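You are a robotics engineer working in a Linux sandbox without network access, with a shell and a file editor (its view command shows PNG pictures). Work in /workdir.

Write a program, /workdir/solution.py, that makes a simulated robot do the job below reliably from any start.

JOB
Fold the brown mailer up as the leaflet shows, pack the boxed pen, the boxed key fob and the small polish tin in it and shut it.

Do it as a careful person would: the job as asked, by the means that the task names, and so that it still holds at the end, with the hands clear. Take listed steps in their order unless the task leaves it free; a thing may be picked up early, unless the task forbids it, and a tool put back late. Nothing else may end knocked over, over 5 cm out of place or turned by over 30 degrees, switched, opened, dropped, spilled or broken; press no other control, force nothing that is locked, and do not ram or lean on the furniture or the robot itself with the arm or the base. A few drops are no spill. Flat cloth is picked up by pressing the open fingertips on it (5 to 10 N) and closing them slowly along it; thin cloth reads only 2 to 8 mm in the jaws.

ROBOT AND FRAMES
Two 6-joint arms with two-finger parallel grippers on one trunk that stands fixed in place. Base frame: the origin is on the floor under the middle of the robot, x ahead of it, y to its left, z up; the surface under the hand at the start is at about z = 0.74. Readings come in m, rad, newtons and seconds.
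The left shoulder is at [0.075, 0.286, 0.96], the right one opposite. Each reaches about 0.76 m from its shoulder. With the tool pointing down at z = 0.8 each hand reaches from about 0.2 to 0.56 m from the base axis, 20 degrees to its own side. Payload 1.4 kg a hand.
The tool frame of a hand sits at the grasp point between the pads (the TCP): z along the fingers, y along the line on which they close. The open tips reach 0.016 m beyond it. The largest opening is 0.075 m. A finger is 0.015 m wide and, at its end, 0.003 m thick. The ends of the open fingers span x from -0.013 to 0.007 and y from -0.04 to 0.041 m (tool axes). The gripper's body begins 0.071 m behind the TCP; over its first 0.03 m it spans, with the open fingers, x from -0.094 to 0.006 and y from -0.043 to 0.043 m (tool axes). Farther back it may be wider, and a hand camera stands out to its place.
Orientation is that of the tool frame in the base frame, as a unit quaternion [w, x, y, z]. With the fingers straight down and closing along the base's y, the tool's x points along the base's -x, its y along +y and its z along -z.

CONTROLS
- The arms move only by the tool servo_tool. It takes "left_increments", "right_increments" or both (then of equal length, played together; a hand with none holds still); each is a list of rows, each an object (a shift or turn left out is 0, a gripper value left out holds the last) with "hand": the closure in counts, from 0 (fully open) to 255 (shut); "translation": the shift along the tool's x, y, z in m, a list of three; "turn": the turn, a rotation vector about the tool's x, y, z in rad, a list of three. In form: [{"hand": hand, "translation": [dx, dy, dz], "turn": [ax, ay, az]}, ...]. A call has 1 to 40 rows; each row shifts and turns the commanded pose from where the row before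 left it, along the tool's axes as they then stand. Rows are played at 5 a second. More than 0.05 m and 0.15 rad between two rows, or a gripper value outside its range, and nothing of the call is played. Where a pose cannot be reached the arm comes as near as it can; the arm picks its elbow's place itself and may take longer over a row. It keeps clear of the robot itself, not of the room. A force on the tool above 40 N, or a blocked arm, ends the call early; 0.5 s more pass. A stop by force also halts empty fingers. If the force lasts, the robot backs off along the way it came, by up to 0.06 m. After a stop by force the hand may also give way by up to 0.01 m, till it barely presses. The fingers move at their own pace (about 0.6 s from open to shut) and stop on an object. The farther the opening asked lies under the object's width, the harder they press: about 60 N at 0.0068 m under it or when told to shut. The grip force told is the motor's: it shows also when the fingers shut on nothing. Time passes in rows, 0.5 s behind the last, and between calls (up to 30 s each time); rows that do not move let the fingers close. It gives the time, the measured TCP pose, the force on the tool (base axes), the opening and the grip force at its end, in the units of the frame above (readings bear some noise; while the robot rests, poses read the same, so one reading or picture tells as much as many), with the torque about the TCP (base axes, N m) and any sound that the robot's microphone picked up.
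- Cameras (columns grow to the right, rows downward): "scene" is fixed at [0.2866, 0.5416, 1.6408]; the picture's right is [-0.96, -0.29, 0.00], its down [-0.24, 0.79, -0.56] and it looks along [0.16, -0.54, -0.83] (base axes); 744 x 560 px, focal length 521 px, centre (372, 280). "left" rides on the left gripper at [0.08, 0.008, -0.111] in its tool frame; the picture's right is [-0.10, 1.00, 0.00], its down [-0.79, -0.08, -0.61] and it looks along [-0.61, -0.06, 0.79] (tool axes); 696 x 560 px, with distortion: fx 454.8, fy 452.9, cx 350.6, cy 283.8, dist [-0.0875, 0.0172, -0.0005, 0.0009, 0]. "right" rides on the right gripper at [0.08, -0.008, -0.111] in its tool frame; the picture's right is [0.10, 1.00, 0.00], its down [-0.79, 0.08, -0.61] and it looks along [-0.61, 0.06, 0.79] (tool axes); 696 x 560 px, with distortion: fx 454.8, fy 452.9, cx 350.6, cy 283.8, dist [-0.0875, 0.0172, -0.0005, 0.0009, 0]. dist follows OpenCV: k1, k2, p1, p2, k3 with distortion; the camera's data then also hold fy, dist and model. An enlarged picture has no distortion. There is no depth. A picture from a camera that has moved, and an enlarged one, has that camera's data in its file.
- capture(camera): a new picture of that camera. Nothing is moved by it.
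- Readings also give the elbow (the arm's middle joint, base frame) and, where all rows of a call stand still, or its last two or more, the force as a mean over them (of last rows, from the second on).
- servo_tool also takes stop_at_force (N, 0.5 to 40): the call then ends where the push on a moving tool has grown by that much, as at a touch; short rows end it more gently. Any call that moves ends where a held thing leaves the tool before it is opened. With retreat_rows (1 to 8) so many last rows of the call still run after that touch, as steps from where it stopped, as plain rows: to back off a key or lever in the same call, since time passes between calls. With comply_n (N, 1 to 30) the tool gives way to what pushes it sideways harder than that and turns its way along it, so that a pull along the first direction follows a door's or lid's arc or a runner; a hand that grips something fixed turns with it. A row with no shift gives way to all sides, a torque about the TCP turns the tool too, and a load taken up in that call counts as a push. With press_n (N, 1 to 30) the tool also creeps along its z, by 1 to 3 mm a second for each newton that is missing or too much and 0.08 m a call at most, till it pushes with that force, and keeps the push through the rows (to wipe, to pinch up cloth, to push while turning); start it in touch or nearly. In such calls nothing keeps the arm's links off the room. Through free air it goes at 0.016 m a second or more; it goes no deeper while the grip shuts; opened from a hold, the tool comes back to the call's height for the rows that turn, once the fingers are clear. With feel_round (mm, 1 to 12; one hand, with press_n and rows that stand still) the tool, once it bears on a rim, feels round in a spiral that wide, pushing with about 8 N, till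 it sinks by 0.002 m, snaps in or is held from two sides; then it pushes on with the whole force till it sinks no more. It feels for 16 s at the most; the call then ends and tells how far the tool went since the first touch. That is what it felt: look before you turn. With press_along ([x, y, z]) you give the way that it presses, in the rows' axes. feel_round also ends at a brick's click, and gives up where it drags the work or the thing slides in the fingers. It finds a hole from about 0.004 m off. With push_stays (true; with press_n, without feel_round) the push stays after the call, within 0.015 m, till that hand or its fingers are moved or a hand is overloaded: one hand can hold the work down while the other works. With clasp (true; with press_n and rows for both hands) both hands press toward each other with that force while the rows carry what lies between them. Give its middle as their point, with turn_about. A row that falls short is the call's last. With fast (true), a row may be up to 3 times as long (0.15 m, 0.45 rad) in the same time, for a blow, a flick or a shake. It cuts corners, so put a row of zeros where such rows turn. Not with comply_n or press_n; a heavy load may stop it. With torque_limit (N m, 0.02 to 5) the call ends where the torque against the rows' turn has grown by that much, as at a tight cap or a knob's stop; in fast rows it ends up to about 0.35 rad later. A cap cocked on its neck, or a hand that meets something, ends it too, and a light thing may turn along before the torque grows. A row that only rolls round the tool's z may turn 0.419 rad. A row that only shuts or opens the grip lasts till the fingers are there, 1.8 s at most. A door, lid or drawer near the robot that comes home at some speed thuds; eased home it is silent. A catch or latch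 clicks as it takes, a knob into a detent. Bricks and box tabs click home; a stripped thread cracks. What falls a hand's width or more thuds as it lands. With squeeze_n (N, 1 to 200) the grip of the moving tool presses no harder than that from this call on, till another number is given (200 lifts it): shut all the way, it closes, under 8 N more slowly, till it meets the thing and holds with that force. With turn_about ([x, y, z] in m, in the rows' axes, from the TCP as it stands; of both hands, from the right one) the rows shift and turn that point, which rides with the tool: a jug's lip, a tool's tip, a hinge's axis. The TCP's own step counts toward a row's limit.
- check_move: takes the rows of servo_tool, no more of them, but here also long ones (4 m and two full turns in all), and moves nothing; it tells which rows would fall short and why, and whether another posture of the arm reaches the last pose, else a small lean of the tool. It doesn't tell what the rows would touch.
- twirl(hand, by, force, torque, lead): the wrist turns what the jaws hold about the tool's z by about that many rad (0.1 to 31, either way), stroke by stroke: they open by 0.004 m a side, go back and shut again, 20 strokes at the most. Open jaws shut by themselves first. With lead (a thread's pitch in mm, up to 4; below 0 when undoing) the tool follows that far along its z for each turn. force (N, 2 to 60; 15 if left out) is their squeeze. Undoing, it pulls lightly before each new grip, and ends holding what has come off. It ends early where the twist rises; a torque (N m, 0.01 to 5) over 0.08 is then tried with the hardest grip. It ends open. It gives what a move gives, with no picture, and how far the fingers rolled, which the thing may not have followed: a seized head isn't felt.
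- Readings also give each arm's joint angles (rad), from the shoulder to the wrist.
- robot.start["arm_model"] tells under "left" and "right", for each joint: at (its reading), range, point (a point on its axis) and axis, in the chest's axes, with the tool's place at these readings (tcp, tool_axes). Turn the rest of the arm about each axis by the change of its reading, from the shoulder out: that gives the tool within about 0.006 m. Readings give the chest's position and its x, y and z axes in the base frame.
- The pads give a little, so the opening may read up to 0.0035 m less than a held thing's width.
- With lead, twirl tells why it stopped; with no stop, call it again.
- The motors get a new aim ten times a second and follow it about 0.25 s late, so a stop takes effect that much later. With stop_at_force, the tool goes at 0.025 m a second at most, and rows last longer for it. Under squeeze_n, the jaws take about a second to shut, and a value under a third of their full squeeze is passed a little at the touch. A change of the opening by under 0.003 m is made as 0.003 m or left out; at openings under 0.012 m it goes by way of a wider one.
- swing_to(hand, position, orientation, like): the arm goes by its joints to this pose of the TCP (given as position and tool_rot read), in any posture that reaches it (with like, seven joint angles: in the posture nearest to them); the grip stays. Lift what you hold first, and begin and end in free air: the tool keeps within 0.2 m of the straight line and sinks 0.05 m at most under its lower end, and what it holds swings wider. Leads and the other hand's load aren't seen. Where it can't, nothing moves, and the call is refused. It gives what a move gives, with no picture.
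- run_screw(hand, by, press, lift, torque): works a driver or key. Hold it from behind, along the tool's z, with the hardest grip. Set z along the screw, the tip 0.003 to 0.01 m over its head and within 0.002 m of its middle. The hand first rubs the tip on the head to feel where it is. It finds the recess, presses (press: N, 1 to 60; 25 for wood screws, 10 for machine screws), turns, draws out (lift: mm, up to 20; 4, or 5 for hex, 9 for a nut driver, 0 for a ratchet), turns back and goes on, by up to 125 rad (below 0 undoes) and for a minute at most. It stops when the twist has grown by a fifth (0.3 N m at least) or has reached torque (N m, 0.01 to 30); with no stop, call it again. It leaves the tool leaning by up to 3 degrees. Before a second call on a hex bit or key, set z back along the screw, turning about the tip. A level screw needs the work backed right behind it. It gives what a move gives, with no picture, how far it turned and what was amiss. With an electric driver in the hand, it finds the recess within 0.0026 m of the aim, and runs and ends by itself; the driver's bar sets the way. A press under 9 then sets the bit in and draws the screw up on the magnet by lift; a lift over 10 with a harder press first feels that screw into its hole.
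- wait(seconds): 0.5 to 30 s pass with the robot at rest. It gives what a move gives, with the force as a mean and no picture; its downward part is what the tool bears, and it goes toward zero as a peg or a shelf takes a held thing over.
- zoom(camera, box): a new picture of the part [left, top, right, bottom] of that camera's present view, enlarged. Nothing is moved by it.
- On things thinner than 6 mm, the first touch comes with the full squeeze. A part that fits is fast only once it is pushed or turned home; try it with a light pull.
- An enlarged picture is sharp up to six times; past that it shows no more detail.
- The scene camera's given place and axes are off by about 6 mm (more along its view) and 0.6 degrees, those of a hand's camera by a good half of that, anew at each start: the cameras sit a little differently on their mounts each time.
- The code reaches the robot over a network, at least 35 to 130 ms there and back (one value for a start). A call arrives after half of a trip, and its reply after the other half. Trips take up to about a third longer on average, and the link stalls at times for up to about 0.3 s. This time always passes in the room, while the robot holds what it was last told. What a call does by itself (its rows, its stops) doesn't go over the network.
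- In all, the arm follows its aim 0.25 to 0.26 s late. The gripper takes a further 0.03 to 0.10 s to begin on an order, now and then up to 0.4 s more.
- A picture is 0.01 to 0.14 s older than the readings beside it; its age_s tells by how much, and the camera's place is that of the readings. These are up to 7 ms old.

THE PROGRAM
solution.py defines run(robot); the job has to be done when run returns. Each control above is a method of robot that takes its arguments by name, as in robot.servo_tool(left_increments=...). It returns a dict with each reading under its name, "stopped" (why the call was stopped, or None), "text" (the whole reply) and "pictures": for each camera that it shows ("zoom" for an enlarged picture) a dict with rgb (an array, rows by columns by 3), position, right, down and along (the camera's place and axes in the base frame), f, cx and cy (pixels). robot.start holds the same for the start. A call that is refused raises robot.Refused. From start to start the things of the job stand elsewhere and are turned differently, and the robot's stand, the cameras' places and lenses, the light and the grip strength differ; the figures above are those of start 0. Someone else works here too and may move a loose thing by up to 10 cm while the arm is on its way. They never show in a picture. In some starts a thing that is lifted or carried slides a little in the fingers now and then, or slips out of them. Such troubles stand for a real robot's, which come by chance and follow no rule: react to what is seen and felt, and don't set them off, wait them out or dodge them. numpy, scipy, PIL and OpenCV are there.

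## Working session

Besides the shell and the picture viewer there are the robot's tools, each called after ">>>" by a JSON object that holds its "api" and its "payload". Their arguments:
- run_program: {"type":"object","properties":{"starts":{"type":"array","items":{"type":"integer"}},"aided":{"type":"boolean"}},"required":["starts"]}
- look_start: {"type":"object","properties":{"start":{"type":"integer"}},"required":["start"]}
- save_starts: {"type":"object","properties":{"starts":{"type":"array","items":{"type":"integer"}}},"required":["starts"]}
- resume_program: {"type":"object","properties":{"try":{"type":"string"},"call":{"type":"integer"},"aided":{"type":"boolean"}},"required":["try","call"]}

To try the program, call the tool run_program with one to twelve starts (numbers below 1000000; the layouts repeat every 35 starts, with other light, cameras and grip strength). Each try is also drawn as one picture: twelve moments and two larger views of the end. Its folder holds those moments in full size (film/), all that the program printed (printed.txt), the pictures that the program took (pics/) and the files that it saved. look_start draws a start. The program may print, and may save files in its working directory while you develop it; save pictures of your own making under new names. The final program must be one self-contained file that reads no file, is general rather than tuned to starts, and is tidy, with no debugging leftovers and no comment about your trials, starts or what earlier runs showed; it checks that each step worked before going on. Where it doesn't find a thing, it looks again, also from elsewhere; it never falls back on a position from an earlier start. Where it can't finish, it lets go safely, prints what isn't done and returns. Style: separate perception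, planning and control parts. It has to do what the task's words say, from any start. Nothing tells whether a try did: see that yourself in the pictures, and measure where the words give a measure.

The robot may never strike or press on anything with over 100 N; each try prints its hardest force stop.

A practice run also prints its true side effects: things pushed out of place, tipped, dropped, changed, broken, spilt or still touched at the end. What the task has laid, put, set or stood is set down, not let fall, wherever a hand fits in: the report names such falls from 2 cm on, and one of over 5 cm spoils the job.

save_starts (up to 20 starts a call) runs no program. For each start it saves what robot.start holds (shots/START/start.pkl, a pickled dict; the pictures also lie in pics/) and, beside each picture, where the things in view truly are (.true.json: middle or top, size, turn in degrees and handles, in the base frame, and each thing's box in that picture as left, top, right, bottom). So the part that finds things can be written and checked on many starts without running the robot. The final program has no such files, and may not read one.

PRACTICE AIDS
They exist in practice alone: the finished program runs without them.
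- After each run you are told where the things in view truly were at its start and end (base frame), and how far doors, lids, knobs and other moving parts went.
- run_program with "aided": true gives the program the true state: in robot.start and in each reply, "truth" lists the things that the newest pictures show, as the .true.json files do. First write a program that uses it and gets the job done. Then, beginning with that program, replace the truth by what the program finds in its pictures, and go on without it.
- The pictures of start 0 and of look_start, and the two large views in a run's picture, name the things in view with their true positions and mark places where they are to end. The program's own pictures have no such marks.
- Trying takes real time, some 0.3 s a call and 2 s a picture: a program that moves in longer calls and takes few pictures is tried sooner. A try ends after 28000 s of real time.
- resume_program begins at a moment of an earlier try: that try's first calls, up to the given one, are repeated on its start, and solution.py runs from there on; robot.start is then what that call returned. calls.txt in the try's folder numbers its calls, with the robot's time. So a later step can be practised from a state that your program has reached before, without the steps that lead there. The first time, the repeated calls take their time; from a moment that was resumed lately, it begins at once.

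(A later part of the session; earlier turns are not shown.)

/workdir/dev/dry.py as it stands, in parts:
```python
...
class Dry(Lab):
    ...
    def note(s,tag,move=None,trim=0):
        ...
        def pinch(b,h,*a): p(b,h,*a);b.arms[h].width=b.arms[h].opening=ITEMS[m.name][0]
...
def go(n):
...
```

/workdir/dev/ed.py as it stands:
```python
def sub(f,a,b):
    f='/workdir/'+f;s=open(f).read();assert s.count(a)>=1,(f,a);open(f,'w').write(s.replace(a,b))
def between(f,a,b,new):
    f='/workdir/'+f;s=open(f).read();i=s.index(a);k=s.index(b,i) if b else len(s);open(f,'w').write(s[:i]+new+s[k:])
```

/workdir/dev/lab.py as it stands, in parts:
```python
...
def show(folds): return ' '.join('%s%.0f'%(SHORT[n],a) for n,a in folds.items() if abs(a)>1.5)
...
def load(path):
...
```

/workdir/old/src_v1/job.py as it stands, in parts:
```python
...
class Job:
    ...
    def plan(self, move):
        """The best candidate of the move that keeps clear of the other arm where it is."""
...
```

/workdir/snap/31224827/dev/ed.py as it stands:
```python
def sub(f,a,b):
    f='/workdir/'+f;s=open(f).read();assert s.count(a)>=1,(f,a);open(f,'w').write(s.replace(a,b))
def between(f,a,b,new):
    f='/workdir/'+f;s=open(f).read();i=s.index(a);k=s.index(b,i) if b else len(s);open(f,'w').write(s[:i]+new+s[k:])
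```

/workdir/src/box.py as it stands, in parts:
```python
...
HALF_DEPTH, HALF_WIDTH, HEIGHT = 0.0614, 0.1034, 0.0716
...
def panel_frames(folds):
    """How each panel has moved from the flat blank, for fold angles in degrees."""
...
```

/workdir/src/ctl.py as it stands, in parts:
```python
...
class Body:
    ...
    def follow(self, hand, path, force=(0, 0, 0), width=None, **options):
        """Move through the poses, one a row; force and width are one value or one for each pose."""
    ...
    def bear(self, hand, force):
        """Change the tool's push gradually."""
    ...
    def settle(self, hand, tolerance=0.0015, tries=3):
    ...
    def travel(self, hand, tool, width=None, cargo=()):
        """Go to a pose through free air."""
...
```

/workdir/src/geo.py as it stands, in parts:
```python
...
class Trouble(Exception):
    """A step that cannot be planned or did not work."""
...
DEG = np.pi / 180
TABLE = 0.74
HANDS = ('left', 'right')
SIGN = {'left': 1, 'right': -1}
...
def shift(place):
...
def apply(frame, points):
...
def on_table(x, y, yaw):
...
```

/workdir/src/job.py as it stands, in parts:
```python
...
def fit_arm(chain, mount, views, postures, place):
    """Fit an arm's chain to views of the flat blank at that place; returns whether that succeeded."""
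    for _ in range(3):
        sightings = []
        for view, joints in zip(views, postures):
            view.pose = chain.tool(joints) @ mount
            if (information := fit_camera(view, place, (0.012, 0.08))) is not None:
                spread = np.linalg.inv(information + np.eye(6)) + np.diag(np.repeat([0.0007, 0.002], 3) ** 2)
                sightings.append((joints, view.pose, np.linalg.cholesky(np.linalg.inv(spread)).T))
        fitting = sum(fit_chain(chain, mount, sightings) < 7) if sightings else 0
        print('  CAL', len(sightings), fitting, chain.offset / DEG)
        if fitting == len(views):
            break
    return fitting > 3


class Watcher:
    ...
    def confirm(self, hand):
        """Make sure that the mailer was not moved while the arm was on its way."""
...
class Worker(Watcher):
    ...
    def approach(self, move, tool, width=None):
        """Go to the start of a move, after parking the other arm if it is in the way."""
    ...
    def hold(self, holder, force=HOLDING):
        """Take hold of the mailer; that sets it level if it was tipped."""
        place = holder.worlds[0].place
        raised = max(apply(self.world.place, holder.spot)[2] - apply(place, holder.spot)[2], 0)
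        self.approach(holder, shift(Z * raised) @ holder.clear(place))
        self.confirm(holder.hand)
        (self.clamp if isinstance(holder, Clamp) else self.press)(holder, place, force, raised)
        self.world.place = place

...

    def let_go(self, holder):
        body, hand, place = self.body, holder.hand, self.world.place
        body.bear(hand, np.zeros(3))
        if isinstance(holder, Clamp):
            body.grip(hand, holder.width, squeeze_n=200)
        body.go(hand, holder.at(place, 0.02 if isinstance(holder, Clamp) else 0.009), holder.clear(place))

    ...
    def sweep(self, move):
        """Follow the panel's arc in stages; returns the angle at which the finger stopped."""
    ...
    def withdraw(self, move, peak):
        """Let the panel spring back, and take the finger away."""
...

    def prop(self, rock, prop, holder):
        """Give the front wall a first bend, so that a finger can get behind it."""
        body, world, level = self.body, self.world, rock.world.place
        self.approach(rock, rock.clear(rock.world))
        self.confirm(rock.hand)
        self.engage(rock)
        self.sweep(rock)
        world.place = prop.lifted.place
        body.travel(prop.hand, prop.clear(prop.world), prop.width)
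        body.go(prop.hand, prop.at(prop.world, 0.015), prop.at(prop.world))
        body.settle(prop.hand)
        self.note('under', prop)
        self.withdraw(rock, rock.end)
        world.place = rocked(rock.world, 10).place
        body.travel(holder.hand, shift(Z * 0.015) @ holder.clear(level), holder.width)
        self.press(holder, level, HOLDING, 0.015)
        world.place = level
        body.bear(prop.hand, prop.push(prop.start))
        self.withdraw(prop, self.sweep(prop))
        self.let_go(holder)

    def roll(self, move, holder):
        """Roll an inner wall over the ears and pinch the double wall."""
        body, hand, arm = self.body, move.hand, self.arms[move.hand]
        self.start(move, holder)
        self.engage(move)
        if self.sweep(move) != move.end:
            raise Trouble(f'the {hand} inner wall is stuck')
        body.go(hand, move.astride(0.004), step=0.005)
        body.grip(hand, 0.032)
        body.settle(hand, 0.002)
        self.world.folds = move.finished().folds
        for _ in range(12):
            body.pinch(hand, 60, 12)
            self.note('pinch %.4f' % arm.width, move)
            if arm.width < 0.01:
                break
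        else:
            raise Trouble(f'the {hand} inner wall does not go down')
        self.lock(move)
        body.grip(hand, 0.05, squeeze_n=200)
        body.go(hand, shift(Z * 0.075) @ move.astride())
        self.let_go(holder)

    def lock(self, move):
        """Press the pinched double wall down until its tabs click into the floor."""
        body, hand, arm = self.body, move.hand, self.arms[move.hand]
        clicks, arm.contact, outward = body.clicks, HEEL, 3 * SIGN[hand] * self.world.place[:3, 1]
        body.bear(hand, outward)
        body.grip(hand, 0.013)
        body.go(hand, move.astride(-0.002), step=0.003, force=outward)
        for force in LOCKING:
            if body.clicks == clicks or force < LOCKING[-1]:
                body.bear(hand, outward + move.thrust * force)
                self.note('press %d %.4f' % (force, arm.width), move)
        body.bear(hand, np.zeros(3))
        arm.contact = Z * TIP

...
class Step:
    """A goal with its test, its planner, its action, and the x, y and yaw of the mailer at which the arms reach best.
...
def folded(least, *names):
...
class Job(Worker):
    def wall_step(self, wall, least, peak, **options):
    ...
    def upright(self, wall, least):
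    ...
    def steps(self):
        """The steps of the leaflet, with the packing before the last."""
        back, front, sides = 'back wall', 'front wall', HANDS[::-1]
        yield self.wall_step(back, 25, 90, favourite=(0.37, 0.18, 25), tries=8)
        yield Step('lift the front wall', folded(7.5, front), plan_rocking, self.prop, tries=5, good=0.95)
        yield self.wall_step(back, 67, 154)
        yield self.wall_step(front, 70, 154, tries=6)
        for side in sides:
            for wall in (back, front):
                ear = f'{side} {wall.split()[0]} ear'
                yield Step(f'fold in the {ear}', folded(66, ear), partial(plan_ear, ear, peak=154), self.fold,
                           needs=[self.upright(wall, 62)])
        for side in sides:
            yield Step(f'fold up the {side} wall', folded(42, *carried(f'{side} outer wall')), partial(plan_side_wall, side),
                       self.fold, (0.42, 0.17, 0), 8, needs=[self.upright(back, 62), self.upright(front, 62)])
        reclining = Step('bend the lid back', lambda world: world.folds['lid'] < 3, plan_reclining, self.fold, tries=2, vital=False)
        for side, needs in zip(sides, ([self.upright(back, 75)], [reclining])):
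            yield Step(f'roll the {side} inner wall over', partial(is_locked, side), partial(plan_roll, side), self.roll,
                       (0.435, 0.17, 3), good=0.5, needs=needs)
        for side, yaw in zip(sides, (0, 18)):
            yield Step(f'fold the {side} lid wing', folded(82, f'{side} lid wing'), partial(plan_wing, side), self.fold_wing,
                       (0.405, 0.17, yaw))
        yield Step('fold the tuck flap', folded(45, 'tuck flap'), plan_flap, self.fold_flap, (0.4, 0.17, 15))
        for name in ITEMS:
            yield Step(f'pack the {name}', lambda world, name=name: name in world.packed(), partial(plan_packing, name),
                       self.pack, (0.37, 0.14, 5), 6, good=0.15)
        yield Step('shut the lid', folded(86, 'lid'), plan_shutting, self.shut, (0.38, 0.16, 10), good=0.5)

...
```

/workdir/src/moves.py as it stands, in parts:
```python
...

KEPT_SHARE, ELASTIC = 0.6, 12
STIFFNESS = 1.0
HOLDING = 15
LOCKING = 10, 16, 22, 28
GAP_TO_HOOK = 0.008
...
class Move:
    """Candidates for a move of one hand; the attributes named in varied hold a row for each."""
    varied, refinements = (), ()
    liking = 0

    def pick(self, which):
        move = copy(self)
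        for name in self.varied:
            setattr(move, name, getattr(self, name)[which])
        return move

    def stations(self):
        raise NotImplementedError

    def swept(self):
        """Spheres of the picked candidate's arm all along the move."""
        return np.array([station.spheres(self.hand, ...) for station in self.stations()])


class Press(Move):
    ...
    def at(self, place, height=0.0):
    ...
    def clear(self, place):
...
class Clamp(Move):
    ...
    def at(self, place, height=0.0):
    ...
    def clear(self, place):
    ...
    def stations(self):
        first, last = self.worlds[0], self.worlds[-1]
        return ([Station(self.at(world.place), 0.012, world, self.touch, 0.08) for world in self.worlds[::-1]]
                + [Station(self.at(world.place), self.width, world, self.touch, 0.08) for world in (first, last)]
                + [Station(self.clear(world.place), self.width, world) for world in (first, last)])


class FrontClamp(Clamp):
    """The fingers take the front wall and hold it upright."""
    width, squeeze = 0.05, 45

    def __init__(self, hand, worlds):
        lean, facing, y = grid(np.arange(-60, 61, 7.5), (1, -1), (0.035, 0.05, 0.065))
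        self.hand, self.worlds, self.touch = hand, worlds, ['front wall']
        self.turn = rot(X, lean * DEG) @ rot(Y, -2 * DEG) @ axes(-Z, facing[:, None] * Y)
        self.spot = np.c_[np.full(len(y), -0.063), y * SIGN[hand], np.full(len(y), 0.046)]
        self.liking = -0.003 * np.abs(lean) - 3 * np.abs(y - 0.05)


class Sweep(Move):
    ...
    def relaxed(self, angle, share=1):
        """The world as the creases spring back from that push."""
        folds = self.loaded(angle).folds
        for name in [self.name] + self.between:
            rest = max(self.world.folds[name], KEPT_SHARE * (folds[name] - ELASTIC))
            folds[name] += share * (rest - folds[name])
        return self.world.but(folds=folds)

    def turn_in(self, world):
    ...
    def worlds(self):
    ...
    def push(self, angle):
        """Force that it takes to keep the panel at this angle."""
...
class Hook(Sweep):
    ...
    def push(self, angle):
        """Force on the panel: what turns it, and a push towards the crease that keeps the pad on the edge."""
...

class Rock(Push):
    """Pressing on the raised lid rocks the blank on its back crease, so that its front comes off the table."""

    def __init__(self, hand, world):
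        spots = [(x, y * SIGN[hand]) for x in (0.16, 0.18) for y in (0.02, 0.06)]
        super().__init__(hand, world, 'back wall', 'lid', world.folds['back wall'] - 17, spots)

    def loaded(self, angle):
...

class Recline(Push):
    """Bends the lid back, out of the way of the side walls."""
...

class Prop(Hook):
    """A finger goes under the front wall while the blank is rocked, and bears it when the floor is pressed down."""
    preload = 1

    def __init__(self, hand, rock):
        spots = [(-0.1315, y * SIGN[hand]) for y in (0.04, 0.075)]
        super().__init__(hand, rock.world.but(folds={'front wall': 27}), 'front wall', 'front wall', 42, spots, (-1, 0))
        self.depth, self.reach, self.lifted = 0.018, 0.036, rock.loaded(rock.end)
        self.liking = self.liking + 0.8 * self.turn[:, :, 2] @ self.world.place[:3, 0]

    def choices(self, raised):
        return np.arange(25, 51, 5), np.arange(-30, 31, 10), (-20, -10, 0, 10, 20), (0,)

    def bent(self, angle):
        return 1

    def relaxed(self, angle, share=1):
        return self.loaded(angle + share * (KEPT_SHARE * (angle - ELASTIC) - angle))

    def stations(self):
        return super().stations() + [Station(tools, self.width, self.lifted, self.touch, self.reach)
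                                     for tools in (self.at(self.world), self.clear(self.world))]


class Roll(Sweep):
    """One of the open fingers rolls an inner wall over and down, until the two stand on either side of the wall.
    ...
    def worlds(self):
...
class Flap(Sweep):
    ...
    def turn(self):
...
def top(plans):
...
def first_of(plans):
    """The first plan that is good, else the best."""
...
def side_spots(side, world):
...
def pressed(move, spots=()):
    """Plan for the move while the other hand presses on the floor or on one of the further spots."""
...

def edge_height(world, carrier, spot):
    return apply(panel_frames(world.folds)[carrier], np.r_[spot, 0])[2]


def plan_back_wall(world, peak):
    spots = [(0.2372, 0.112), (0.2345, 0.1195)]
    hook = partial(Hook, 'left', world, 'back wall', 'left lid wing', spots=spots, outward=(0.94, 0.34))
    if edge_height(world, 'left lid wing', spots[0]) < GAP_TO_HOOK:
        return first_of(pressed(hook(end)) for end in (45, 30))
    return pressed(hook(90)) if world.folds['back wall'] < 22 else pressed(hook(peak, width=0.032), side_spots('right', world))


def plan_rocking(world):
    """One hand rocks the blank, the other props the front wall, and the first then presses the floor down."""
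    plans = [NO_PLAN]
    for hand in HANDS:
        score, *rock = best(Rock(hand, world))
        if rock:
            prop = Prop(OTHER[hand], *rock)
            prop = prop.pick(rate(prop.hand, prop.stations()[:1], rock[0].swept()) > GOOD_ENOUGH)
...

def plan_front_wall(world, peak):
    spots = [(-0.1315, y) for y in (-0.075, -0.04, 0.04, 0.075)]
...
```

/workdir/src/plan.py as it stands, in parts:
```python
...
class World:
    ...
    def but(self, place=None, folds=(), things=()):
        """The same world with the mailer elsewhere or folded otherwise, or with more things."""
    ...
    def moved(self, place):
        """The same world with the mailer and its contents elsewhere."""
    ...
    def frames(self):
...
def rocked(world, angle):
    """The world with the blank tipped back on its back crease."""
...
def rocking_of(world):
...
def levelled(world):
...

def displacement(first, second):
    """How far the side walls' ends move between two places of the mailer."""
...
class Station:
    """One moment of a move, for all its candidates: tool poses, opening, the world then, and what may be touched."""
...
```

```bash
cd /workdir; cp -r src /tmp/src_before_D; python3 - <<'E'
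import sys;sys.path.insert(0,'dev')
from ed import *
M,J,P='src/moves.py','src/job.py','src/plan.py'
# A
sub(M,"KEPT_SHARE, ELASTIC = 0.6, 12\n","KEPT_SHARE, ELASTIC, UPRIGHT = 0.6, 12, 80\n")
sub(M,"""            rest = max(self.world.folds[name], KEPT_SHARE * (folds[name] - ELASTIC))
""","""            rest = max(self.world.folds[name], KEPT_SHARE * (folds[name] - ELASTIC))
            if name in ('front wall', 'back wall') and self.start > 50:
                rest = max(rest, min(folds[name], UPRIGHT))
""")
# B
sub(M,"""    varied, refinements = (), ()
    liking = 0
""","""    varied, refinements = (), ()
    liking, aside = 0, np.zeros(3)
""")
between(M,"""        first, last = self.worlds[0], self.worlds[-1]
        return ([Station(self.at(world.place), 0.012""","class FrontClamp","""        ends = (shift(self.aside), self.worlds[0]), (np.eye(4), self.worlds[-1])
        return ([Station(self.at(world.place), 0.012, world, self.touch, 0.08) for world in self.worlds[::-1]]
                + [Station(off @ self.at(world.place), self.width, world, self.touch, 0.08) for off, world in ends]
                + [Station(off @ self.clear(world.place), self.width, world) for off, world in ends])


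""")
sub(M,'''"""The fingers take the front wall and hold it upright."""''','''"""The fingers come down astride the leaning front wall and set it upright."""''')
sub(M,"""        self.hand, self.worlds, self.touch = hand, worlds, ['front wall']
""","""        self.hand, self.worlds, self.touch = hand, worlds, ['front wall']
        self.aside = -0.055 / np.tan(worlds[0].folds['front wall'] * DEG) * worlds[0].place[:3, 0]
""")
between(J,"        self.approach(holder, shift(Z * raised) @ holder.clear(place))","    def let_go","""        self.approach(holder, shift(Z * raised + holder.aside) @ holder.clear(place))
        self.confirm(holder.hand)
        (self.clamp if isinstance(holder, Clamp) else self.press)(holder, place, force, raised)
        self.world.place = place

    def press(self, press, place, force, raised):
        \"\"\"Press the mailer on the table, where it may be raised so far.\"\"\"
        body, hand = self.body, press.hand
        body.go(hand, press.at(place, raised + 0.006))
        body.settle(hand, 0.003, 1)
        body.go(hand, press.at(place, -0.001), step=0.003)
        body.bear(hand, -Z * force)

    def clamp(self, clamp, place, force, raised):
        body, hand, aside = self.body, clamp.hand, clamp.aside
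        body.settle(hand, 0.003, 1)
        body.go(hand, shift(aside) @ clamp.at(place, 0.02 + raised), shift(aside) @ clamp.at(place))
        body.settle(hand, 0.002, 1)
        body.follow(hand, shift(np.linspace(aside, 0, 9)) @ clamp.at(place), width=np.linspace(clamp.width, 0.013, 9))
        body.pinch(hand, 5)
        body.pinch(hand, clamp.squeeze)
        self.note('clamped %.4f' % self.arms[hand].width, clamp)
        if not 0.0012 < self.arms[hand].width < 0.016:
            raise Trouble(f'the {hand} fingers did not get round the wall')
        body.bear(hand, -Z * force / 2)

""")
# D
between(M,"class Rock(Push)","class Recline","")
between(M,"class Prop(Hook)","class Roll",'''class Prop(Hook):
    """A finger goes under the front wall of the tipped blank, and bears it when the floor is pressed down."""
    preload = 1

    def __init__(self, hand, world, end):
        start = np.arcsin(np.clip(front_gap(world) - 0.006, 0.012, 0.032) / HEIGHT) / DEG
        spots = [(-0.1315, y * SIGN[hand]) for y in (0.04, 0.075)]
        super().__init__(hand, world.but(folds={'front wall': start}), 'front wall', 'front wall', end, spots, (-1, 0))
        self.depth, self.reach, self.lifted = 0.018, 0.036, tipped(world)
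        self.liking = self.liking + 0.8 * (self.turn[:, :, 2] @ world.place[:3, 0] - 0.55)

    def choices(self, raised):
        return np.arange(25, 51, 5), np.arange(-30, 31, 10), (-10, 0, 10), (0, 0.25, 0.5)

    def bent(self, angle):
        return 1

    def stations(self):
        return super().stations() + [Station(tools, self.width, self.lifted, self.touch, self.reach)
                                     for tools in (self.at(self.world), self.clear(self.world))]


''')
between(M,"def edge_height","def plan_back_wall","")
between(M,"def plan_back_wall","def plan_front_wall",'''def plan_back_wall(world, peak):
    spots = [(0.2372, 0.112), (0.2345, 0.1195)]
    hook = partial(Hook, 'left', world, 'back wall', 'left lid wing', spots=spots, outward=(0.94, 0.34))
    if edge_height(world, 'left lid wing', spots[0]) < GAP_TO_HOOK:
        return first_of(pressed(hook(end)) for end in (45, 30))
    if world.folds['back wall'] < 22:
        return pressed(hook(min(peak, 90)))
    return pressed(hook(peak, width=0.032), side_spots('right', world))


def plan_propping(world):
    return first_of(top(pressed(Prop(hand, world, end)) for hand in HANDS) for end in (90, 60, 42))


''')
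sub(P,"def displacement(first",'''def edge_height(world, carrier, spot):
    return apply(panel_frames(world.folds)[carrier], np.r_[spot, 0])[2]


def tipped(world):
    """The blank as it rests while its back wall is bent only a little: tipped back on to its lid."""
    angle = np.arcsin(edge_height(world, 'tuck flap', (0.316, 0)) / (0.316 - HALF_DEPTH)) / DEG
    return rocked(levelled(world), np.clip(angle, 0, world.folds['back wall']))


def front_gap(world):
    """How far the front wall's edge is above the table when the blank is tipped."""
    return apply(tipped(world).frames()['front wall'], [-0.1315, 0, 0])[2] - TABLE


def displacement(first''')
between(J,"    def prop(self, rock","    def roll(",'''    def prop(self, prop, holder):
        """Give the front wall a first bend, so that a finger can get behind it."""
        body, hand, level = self.body, prop.hand, prop.world.place
        raised = apply(prop.lifted.place, holder.spot)[2] - apply(level, holder.spot)[2]
        self.approach(holder, shift(Z * raised) @ holder.clear(level))
        body.travel(hand, prop.clear(prop.world), prop.width)
        self.confirm(hand)
        for off in (0.015, 0):
            body.go(hand, prop.at(prop.world, off), step=0.006)
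            body.settle(hand, 0.002, 2)
        self.note('under', prop)
        self.press(holder, level, HOLDING, raised)
        self.world.place = level
        body.bear(hand, prop.push(prop.start))
        self.withdraw(prop, self.sweep(prop))
        self.let_go(holder)

''')
between(J,"        yield self.wall_step(back, 25, 90","        for side in sides:\n            for wall",'''        yield Step('bend the back wall', lambda world: front_gap(world) > 0.021, partial(plan_back_wall, peak=52), self.fold,
                   (0.375, 0.18, 25), 8)
        yield Step('bend the front wall', folded(6, front), plan_propping, self.prop, (0.39, 0.17, 20), 5)
        yield self.wall_step(back, 25, 90, favourite=(0.375, 0.18, 25), tries=6)
        yield self.wall_step(back, 67, 154)
        yield self.wall_step(front, 36, 90, tries=6)
        yield self.wall_step(front, 70, 150, tries=3, vital=False)
''')
sub(J,"([self.upright(back, 75)], [reclining])","([self.upright(front, 68), self.upright(back, 75)], [reclining])")
sub(J,"needs=[self.upright(wall, 62)])","needs=[self.upright(wall, 61)])")
sub(J,"needs=[self.upright(back, 62), self.upright(front, 62)]","needs=[self.upright(back, 61), self.upright(front, 61)]")
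# C
sub(J,"        for _ in range(12):\n            body.pinch(hand, 60, 12)","        for _ in range(24):\n            body.pinch(hand, 60, 12)")
sub(J,"        for force in LOCKING:\n","        for force in LOCKING + LOCKING[-1:] * 15:\n")
sub(J,"        if fitting == len(views):","        if len(sightings) == len(views) <= fitting + 1:")
E
grep -n "def shift" -A8 src/geo.py; grep -n "def on_table" -A6 src/geo.py; sed -n 1,51p dev/dry.py | head -60
```

```text
54:def shift(place):
55-    return pose(place=place)
56-
57-
58-def turned(matrix, vector):
59-    return (matrix[..., :3, :3] @ np.asarray(vector, float)[..., None])[..., 0]
60-
61-
62-def inv(frame):
92:def on_table(x, y, yaw):
93-    return pose(rot(Z, yaw), np.stack(np.broadcast_arrays(x, y, TABLE), -1))
94-
95-
96-def heading(frame):
97-    return np.arctan2(frame[..., 1, 0], frame[..., 0, 0])
98-
"plans the whole job on saved layouts with an ideal robot"
import sys,os,json;sys.path.insert(0,'/workdir/dev')
from lab import *
from layouts import layout_world
class R:
    Refused=KeyError
def send(s,aims,widths=(),**o):
    s.robot.n+=1;s.robot.clock+=.5+.2*len(next(iter(aims.values())));s.clicks+=1
    for h in aims:
        a=s.arms[h];a.motors=a.chain.solve(a.goal)[0]
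        if h in dict(widths): a.opening=a.width=dict(widths)[h][-1]
        m=min(a.chain.solve(a.goal)[1],1)
        if m<0: print('UNREACH',h,m)
Body.send=send;Arm.tool=property(lambda s:s.__dict__.get('goal',s.reading))
class Dry(Lab):
    def spot_item(s,*a): return np.eye(4)
    def find_items(s): pass
    def note(s,tag,move=None,trim=0):
        if move is None: print(tag)
    def confirm(s,*a): pass
    def take(s,m):
        p=Body.pinch
        def pinch(b,h,*a): p(b,h,*a);b.arms[h].width=b.arms[h].opening=ITEMS[m.name][0]
        Body.pinch=pinch;super().take(m);Body.pinch=p
    def achieve(s,step):
        g=s.goal;s.goal=step.goal+(' lift' if step.tries==8 and 'back' in step.goal else '');super().achieve(step);s.goal=g
    def observe(s):
        w=s.world;F=w.folds;goal=s.goal
        if 'wall lift' in goal: F.update({'back wall':5 if F['back wall']<20 else 29,'lid':0 if F['back wall']<20 else 6,'left lid wing':0})
        if 'lift the front' in goal and F['front wall']>3: F['front wall']=11
        if goal=='fold up the back wall' and F['back wall']>60: F.update({'back wall':78,'lid':9,'left lid wing':0})
        if 'front wall' in goal and F['front wall']>72: F['front wall']=78
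        if ' ear' in goal:
            for e,a in(('back',71),('front',77)):
                if max(F[f'{h} {e} ear'] for h in HANDS)>50: F[f'{e} wall']=a
        for h in HANDS:
            if f'fold up the {h}' in goal and 1<F[f'{h} outer wall']<15: F.update({f'{h} outer wall':0,f'{h} wall top':16,f'{h} inner wall':0})
        if 'roll' in goal and any(is_locked(h,w) for h in HANDS): F.update({'back wall':88,'front wall':88})
        pts=apply(w.place,rim_of(w.folds,.07));s.go_to_lookouts({h:pts for h in HANDS})
        print('LOOK %.0fs'%s.spy.clock,xyz(w.place),show(F),'cpu %.0f'%time.process_time(),*[(a.goal@a.mount)[:3,3]*100 for a in s.arms.values()])
def go(n):
    sys.stdout=open(f'/tmp/dry{n}.txt','w',buffering=1)
    r=R();r.start=pickle.load(open(f'/workdir/shots/{n}/start.pkl','rb'));j=Dry(r);w=layout_world(n)
    j.world.__dict__.update({k:v for k,v in w.__dict__.items() if k!='chains'});
    try:
        for h in HANDS: j.park(h)
        j.goal='';j.observe();j.work()
    except Exception as e: print(''.join(traceback.format_exception(e)[-3:])[-700:])
if __name__=='__main__':
    from multiprocessing import Pool
    with Pool(2,maxtasksperchild=1) as p: p.map(go,[int(a) for a in sys.argv[1:]],1)
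```

```bash
cd /workdir; cat > /tmp/t1.py <<'E'
import sys;sys.path.insert(0,'/workdir/dev')
from lab import *
j=load('092_start9/ck/0070.pkl');w=levelled(j.world);print(show(w.folds),front_gap(w),rocking_of(tipped(w)),rocking_of(j.world))
from multiprocessing import Pool
def f(a):
    x,y,yaw=a;v=w.moved(on_table(x,y,yaw*DEG));v.things={}
    t=time.time();s,*m=plan_propping(v);s2=plan_back_wall(v,90)[0]
    R=v.place[:3,:3].T@m[0].turn if m else 0
    return '%s prop %.2f %s back %.2f t%.0f'%(a,s,(m[0].hand,m[0].end,R[:,2]*10,m[0].follow) if m else '',s2,time.time()-t)
with Pool(4) as p:
    for r in p.map(f,[(x,y,yaw) for x in(.35,.375,.4) for y in (.12,.2) for yaw in (10,20,30)]): print(r)
E
nproc; python3 /tmp/t1.py
```

```text
2
BW9 L-2 LFE4 LWT-2 LIW3 RWT-2 RIW2 0.024428108563052664 7.365758904480455 7.5899474788090275
(0.35, 0.12, 10) prop -inf  back 0.63 t5
(0.35, 0.12, 20) prop -inf  back 0.66 t5
(0.35, 0.12, 30) prop 0.42 ('right', 90, array([ 5.6,  1.7, -8.1]), array([-0.,  0.,  0.])) back 0.65 t10
(0.35, 0.2, 10) prop -inf  back 0.71 t4
(0.35, 0.2, 20) prop -inf  back 0.73 t5
(0.35, 0.2, 30) prop 0.39 ('right', 90, array([ 5.1,  4.2, -7.5]), array([-0.,  0.,  0.])) back 0.65 t9
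(0.375, 0.12, 10) prop 0.30 ('right', 60, array([ 4.4,  1. , -8.9]), array([-0.,  0.,  0.])) back 0.66 t15
(0.375, 0.12, 20) prop 0.46 ('right', 90, array([ 5.2,  2.6, -8.1]), array([-0.,  0.,  0.])) back 0.68 t11
(0.375, 0.12, 30) prop 0.57 ('right', 90, array([ 5.7, -0. , -8.2]), array([-0.,  0.,  0.])) back 0.66 t15
(0.375, 0.2, 10) prop 0.26 ('right', 42, array([ 4.4,  1. , -8.9]), array([-0.,  0.,  0.])) back 0.43 t16
(0.375, 0.2, 20) prop 0.46 ('right', 90, array([ 5.2,  2.6, -8.1]), array([-0.,  0.,  0.])) back 0.73 t10
(0.375, 0.2, 30) prop 0.62 ('right', 90, array([ 6. ,  3.4, -7.2]), array([-0.,  0.,  0.])) back 0.66 t12
(0.4, 0.12, 10) prop 0.44 ('right', 90, array([ 5. , -0. , -8.7]), array([-0.,  0.,  0.])) back 0.42 t14
(0.4, 0.12, 20) prop 0.60 ('right', 90, array([ 5.7,  0. , -8.2]), array([-0.,  0.,  0.])) back 0.66 t13
(0.4, 0.12, 30) prop 0.77 ('right', 90, array([ 7.1, -0. , -7.1]), array([-0.,  0.,  0.])) back 0.66 t14
(0.4, 0.2, 10) prop 0.48 ('right', 90, array([ 4.9,  1.7, -8.5]), array([-0.,  0.,  0.])) back -inf t5
(0.4, 0.2, 20) prop 0.53 ('right', 90, array([ 6.4, -0. , -7.7]), array([-0.,  0.,  0.])) back 0.61 t9
(0.4, 0.2, 30) prop 0.75 ('right', 90, array([ 7.5,  1.7, -6.3]), array([-0.1,  0.2,  0. ])) back 0.66 t5
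```

```bash
cd /workdir; python3 - <<'E'
import sys;sys.path.insert(0,'dev')
from ed import *
sub('src/job.py',"self.prop, (0.39, 0.17, 20), 5)","self.prop, (0.39, 0.16, 25), 5, good=0.4)")
E
./snap.sh "    j=Lab(robot);j.begin();j.work()"
```

```text
ok /workdir/snap/31232507
```

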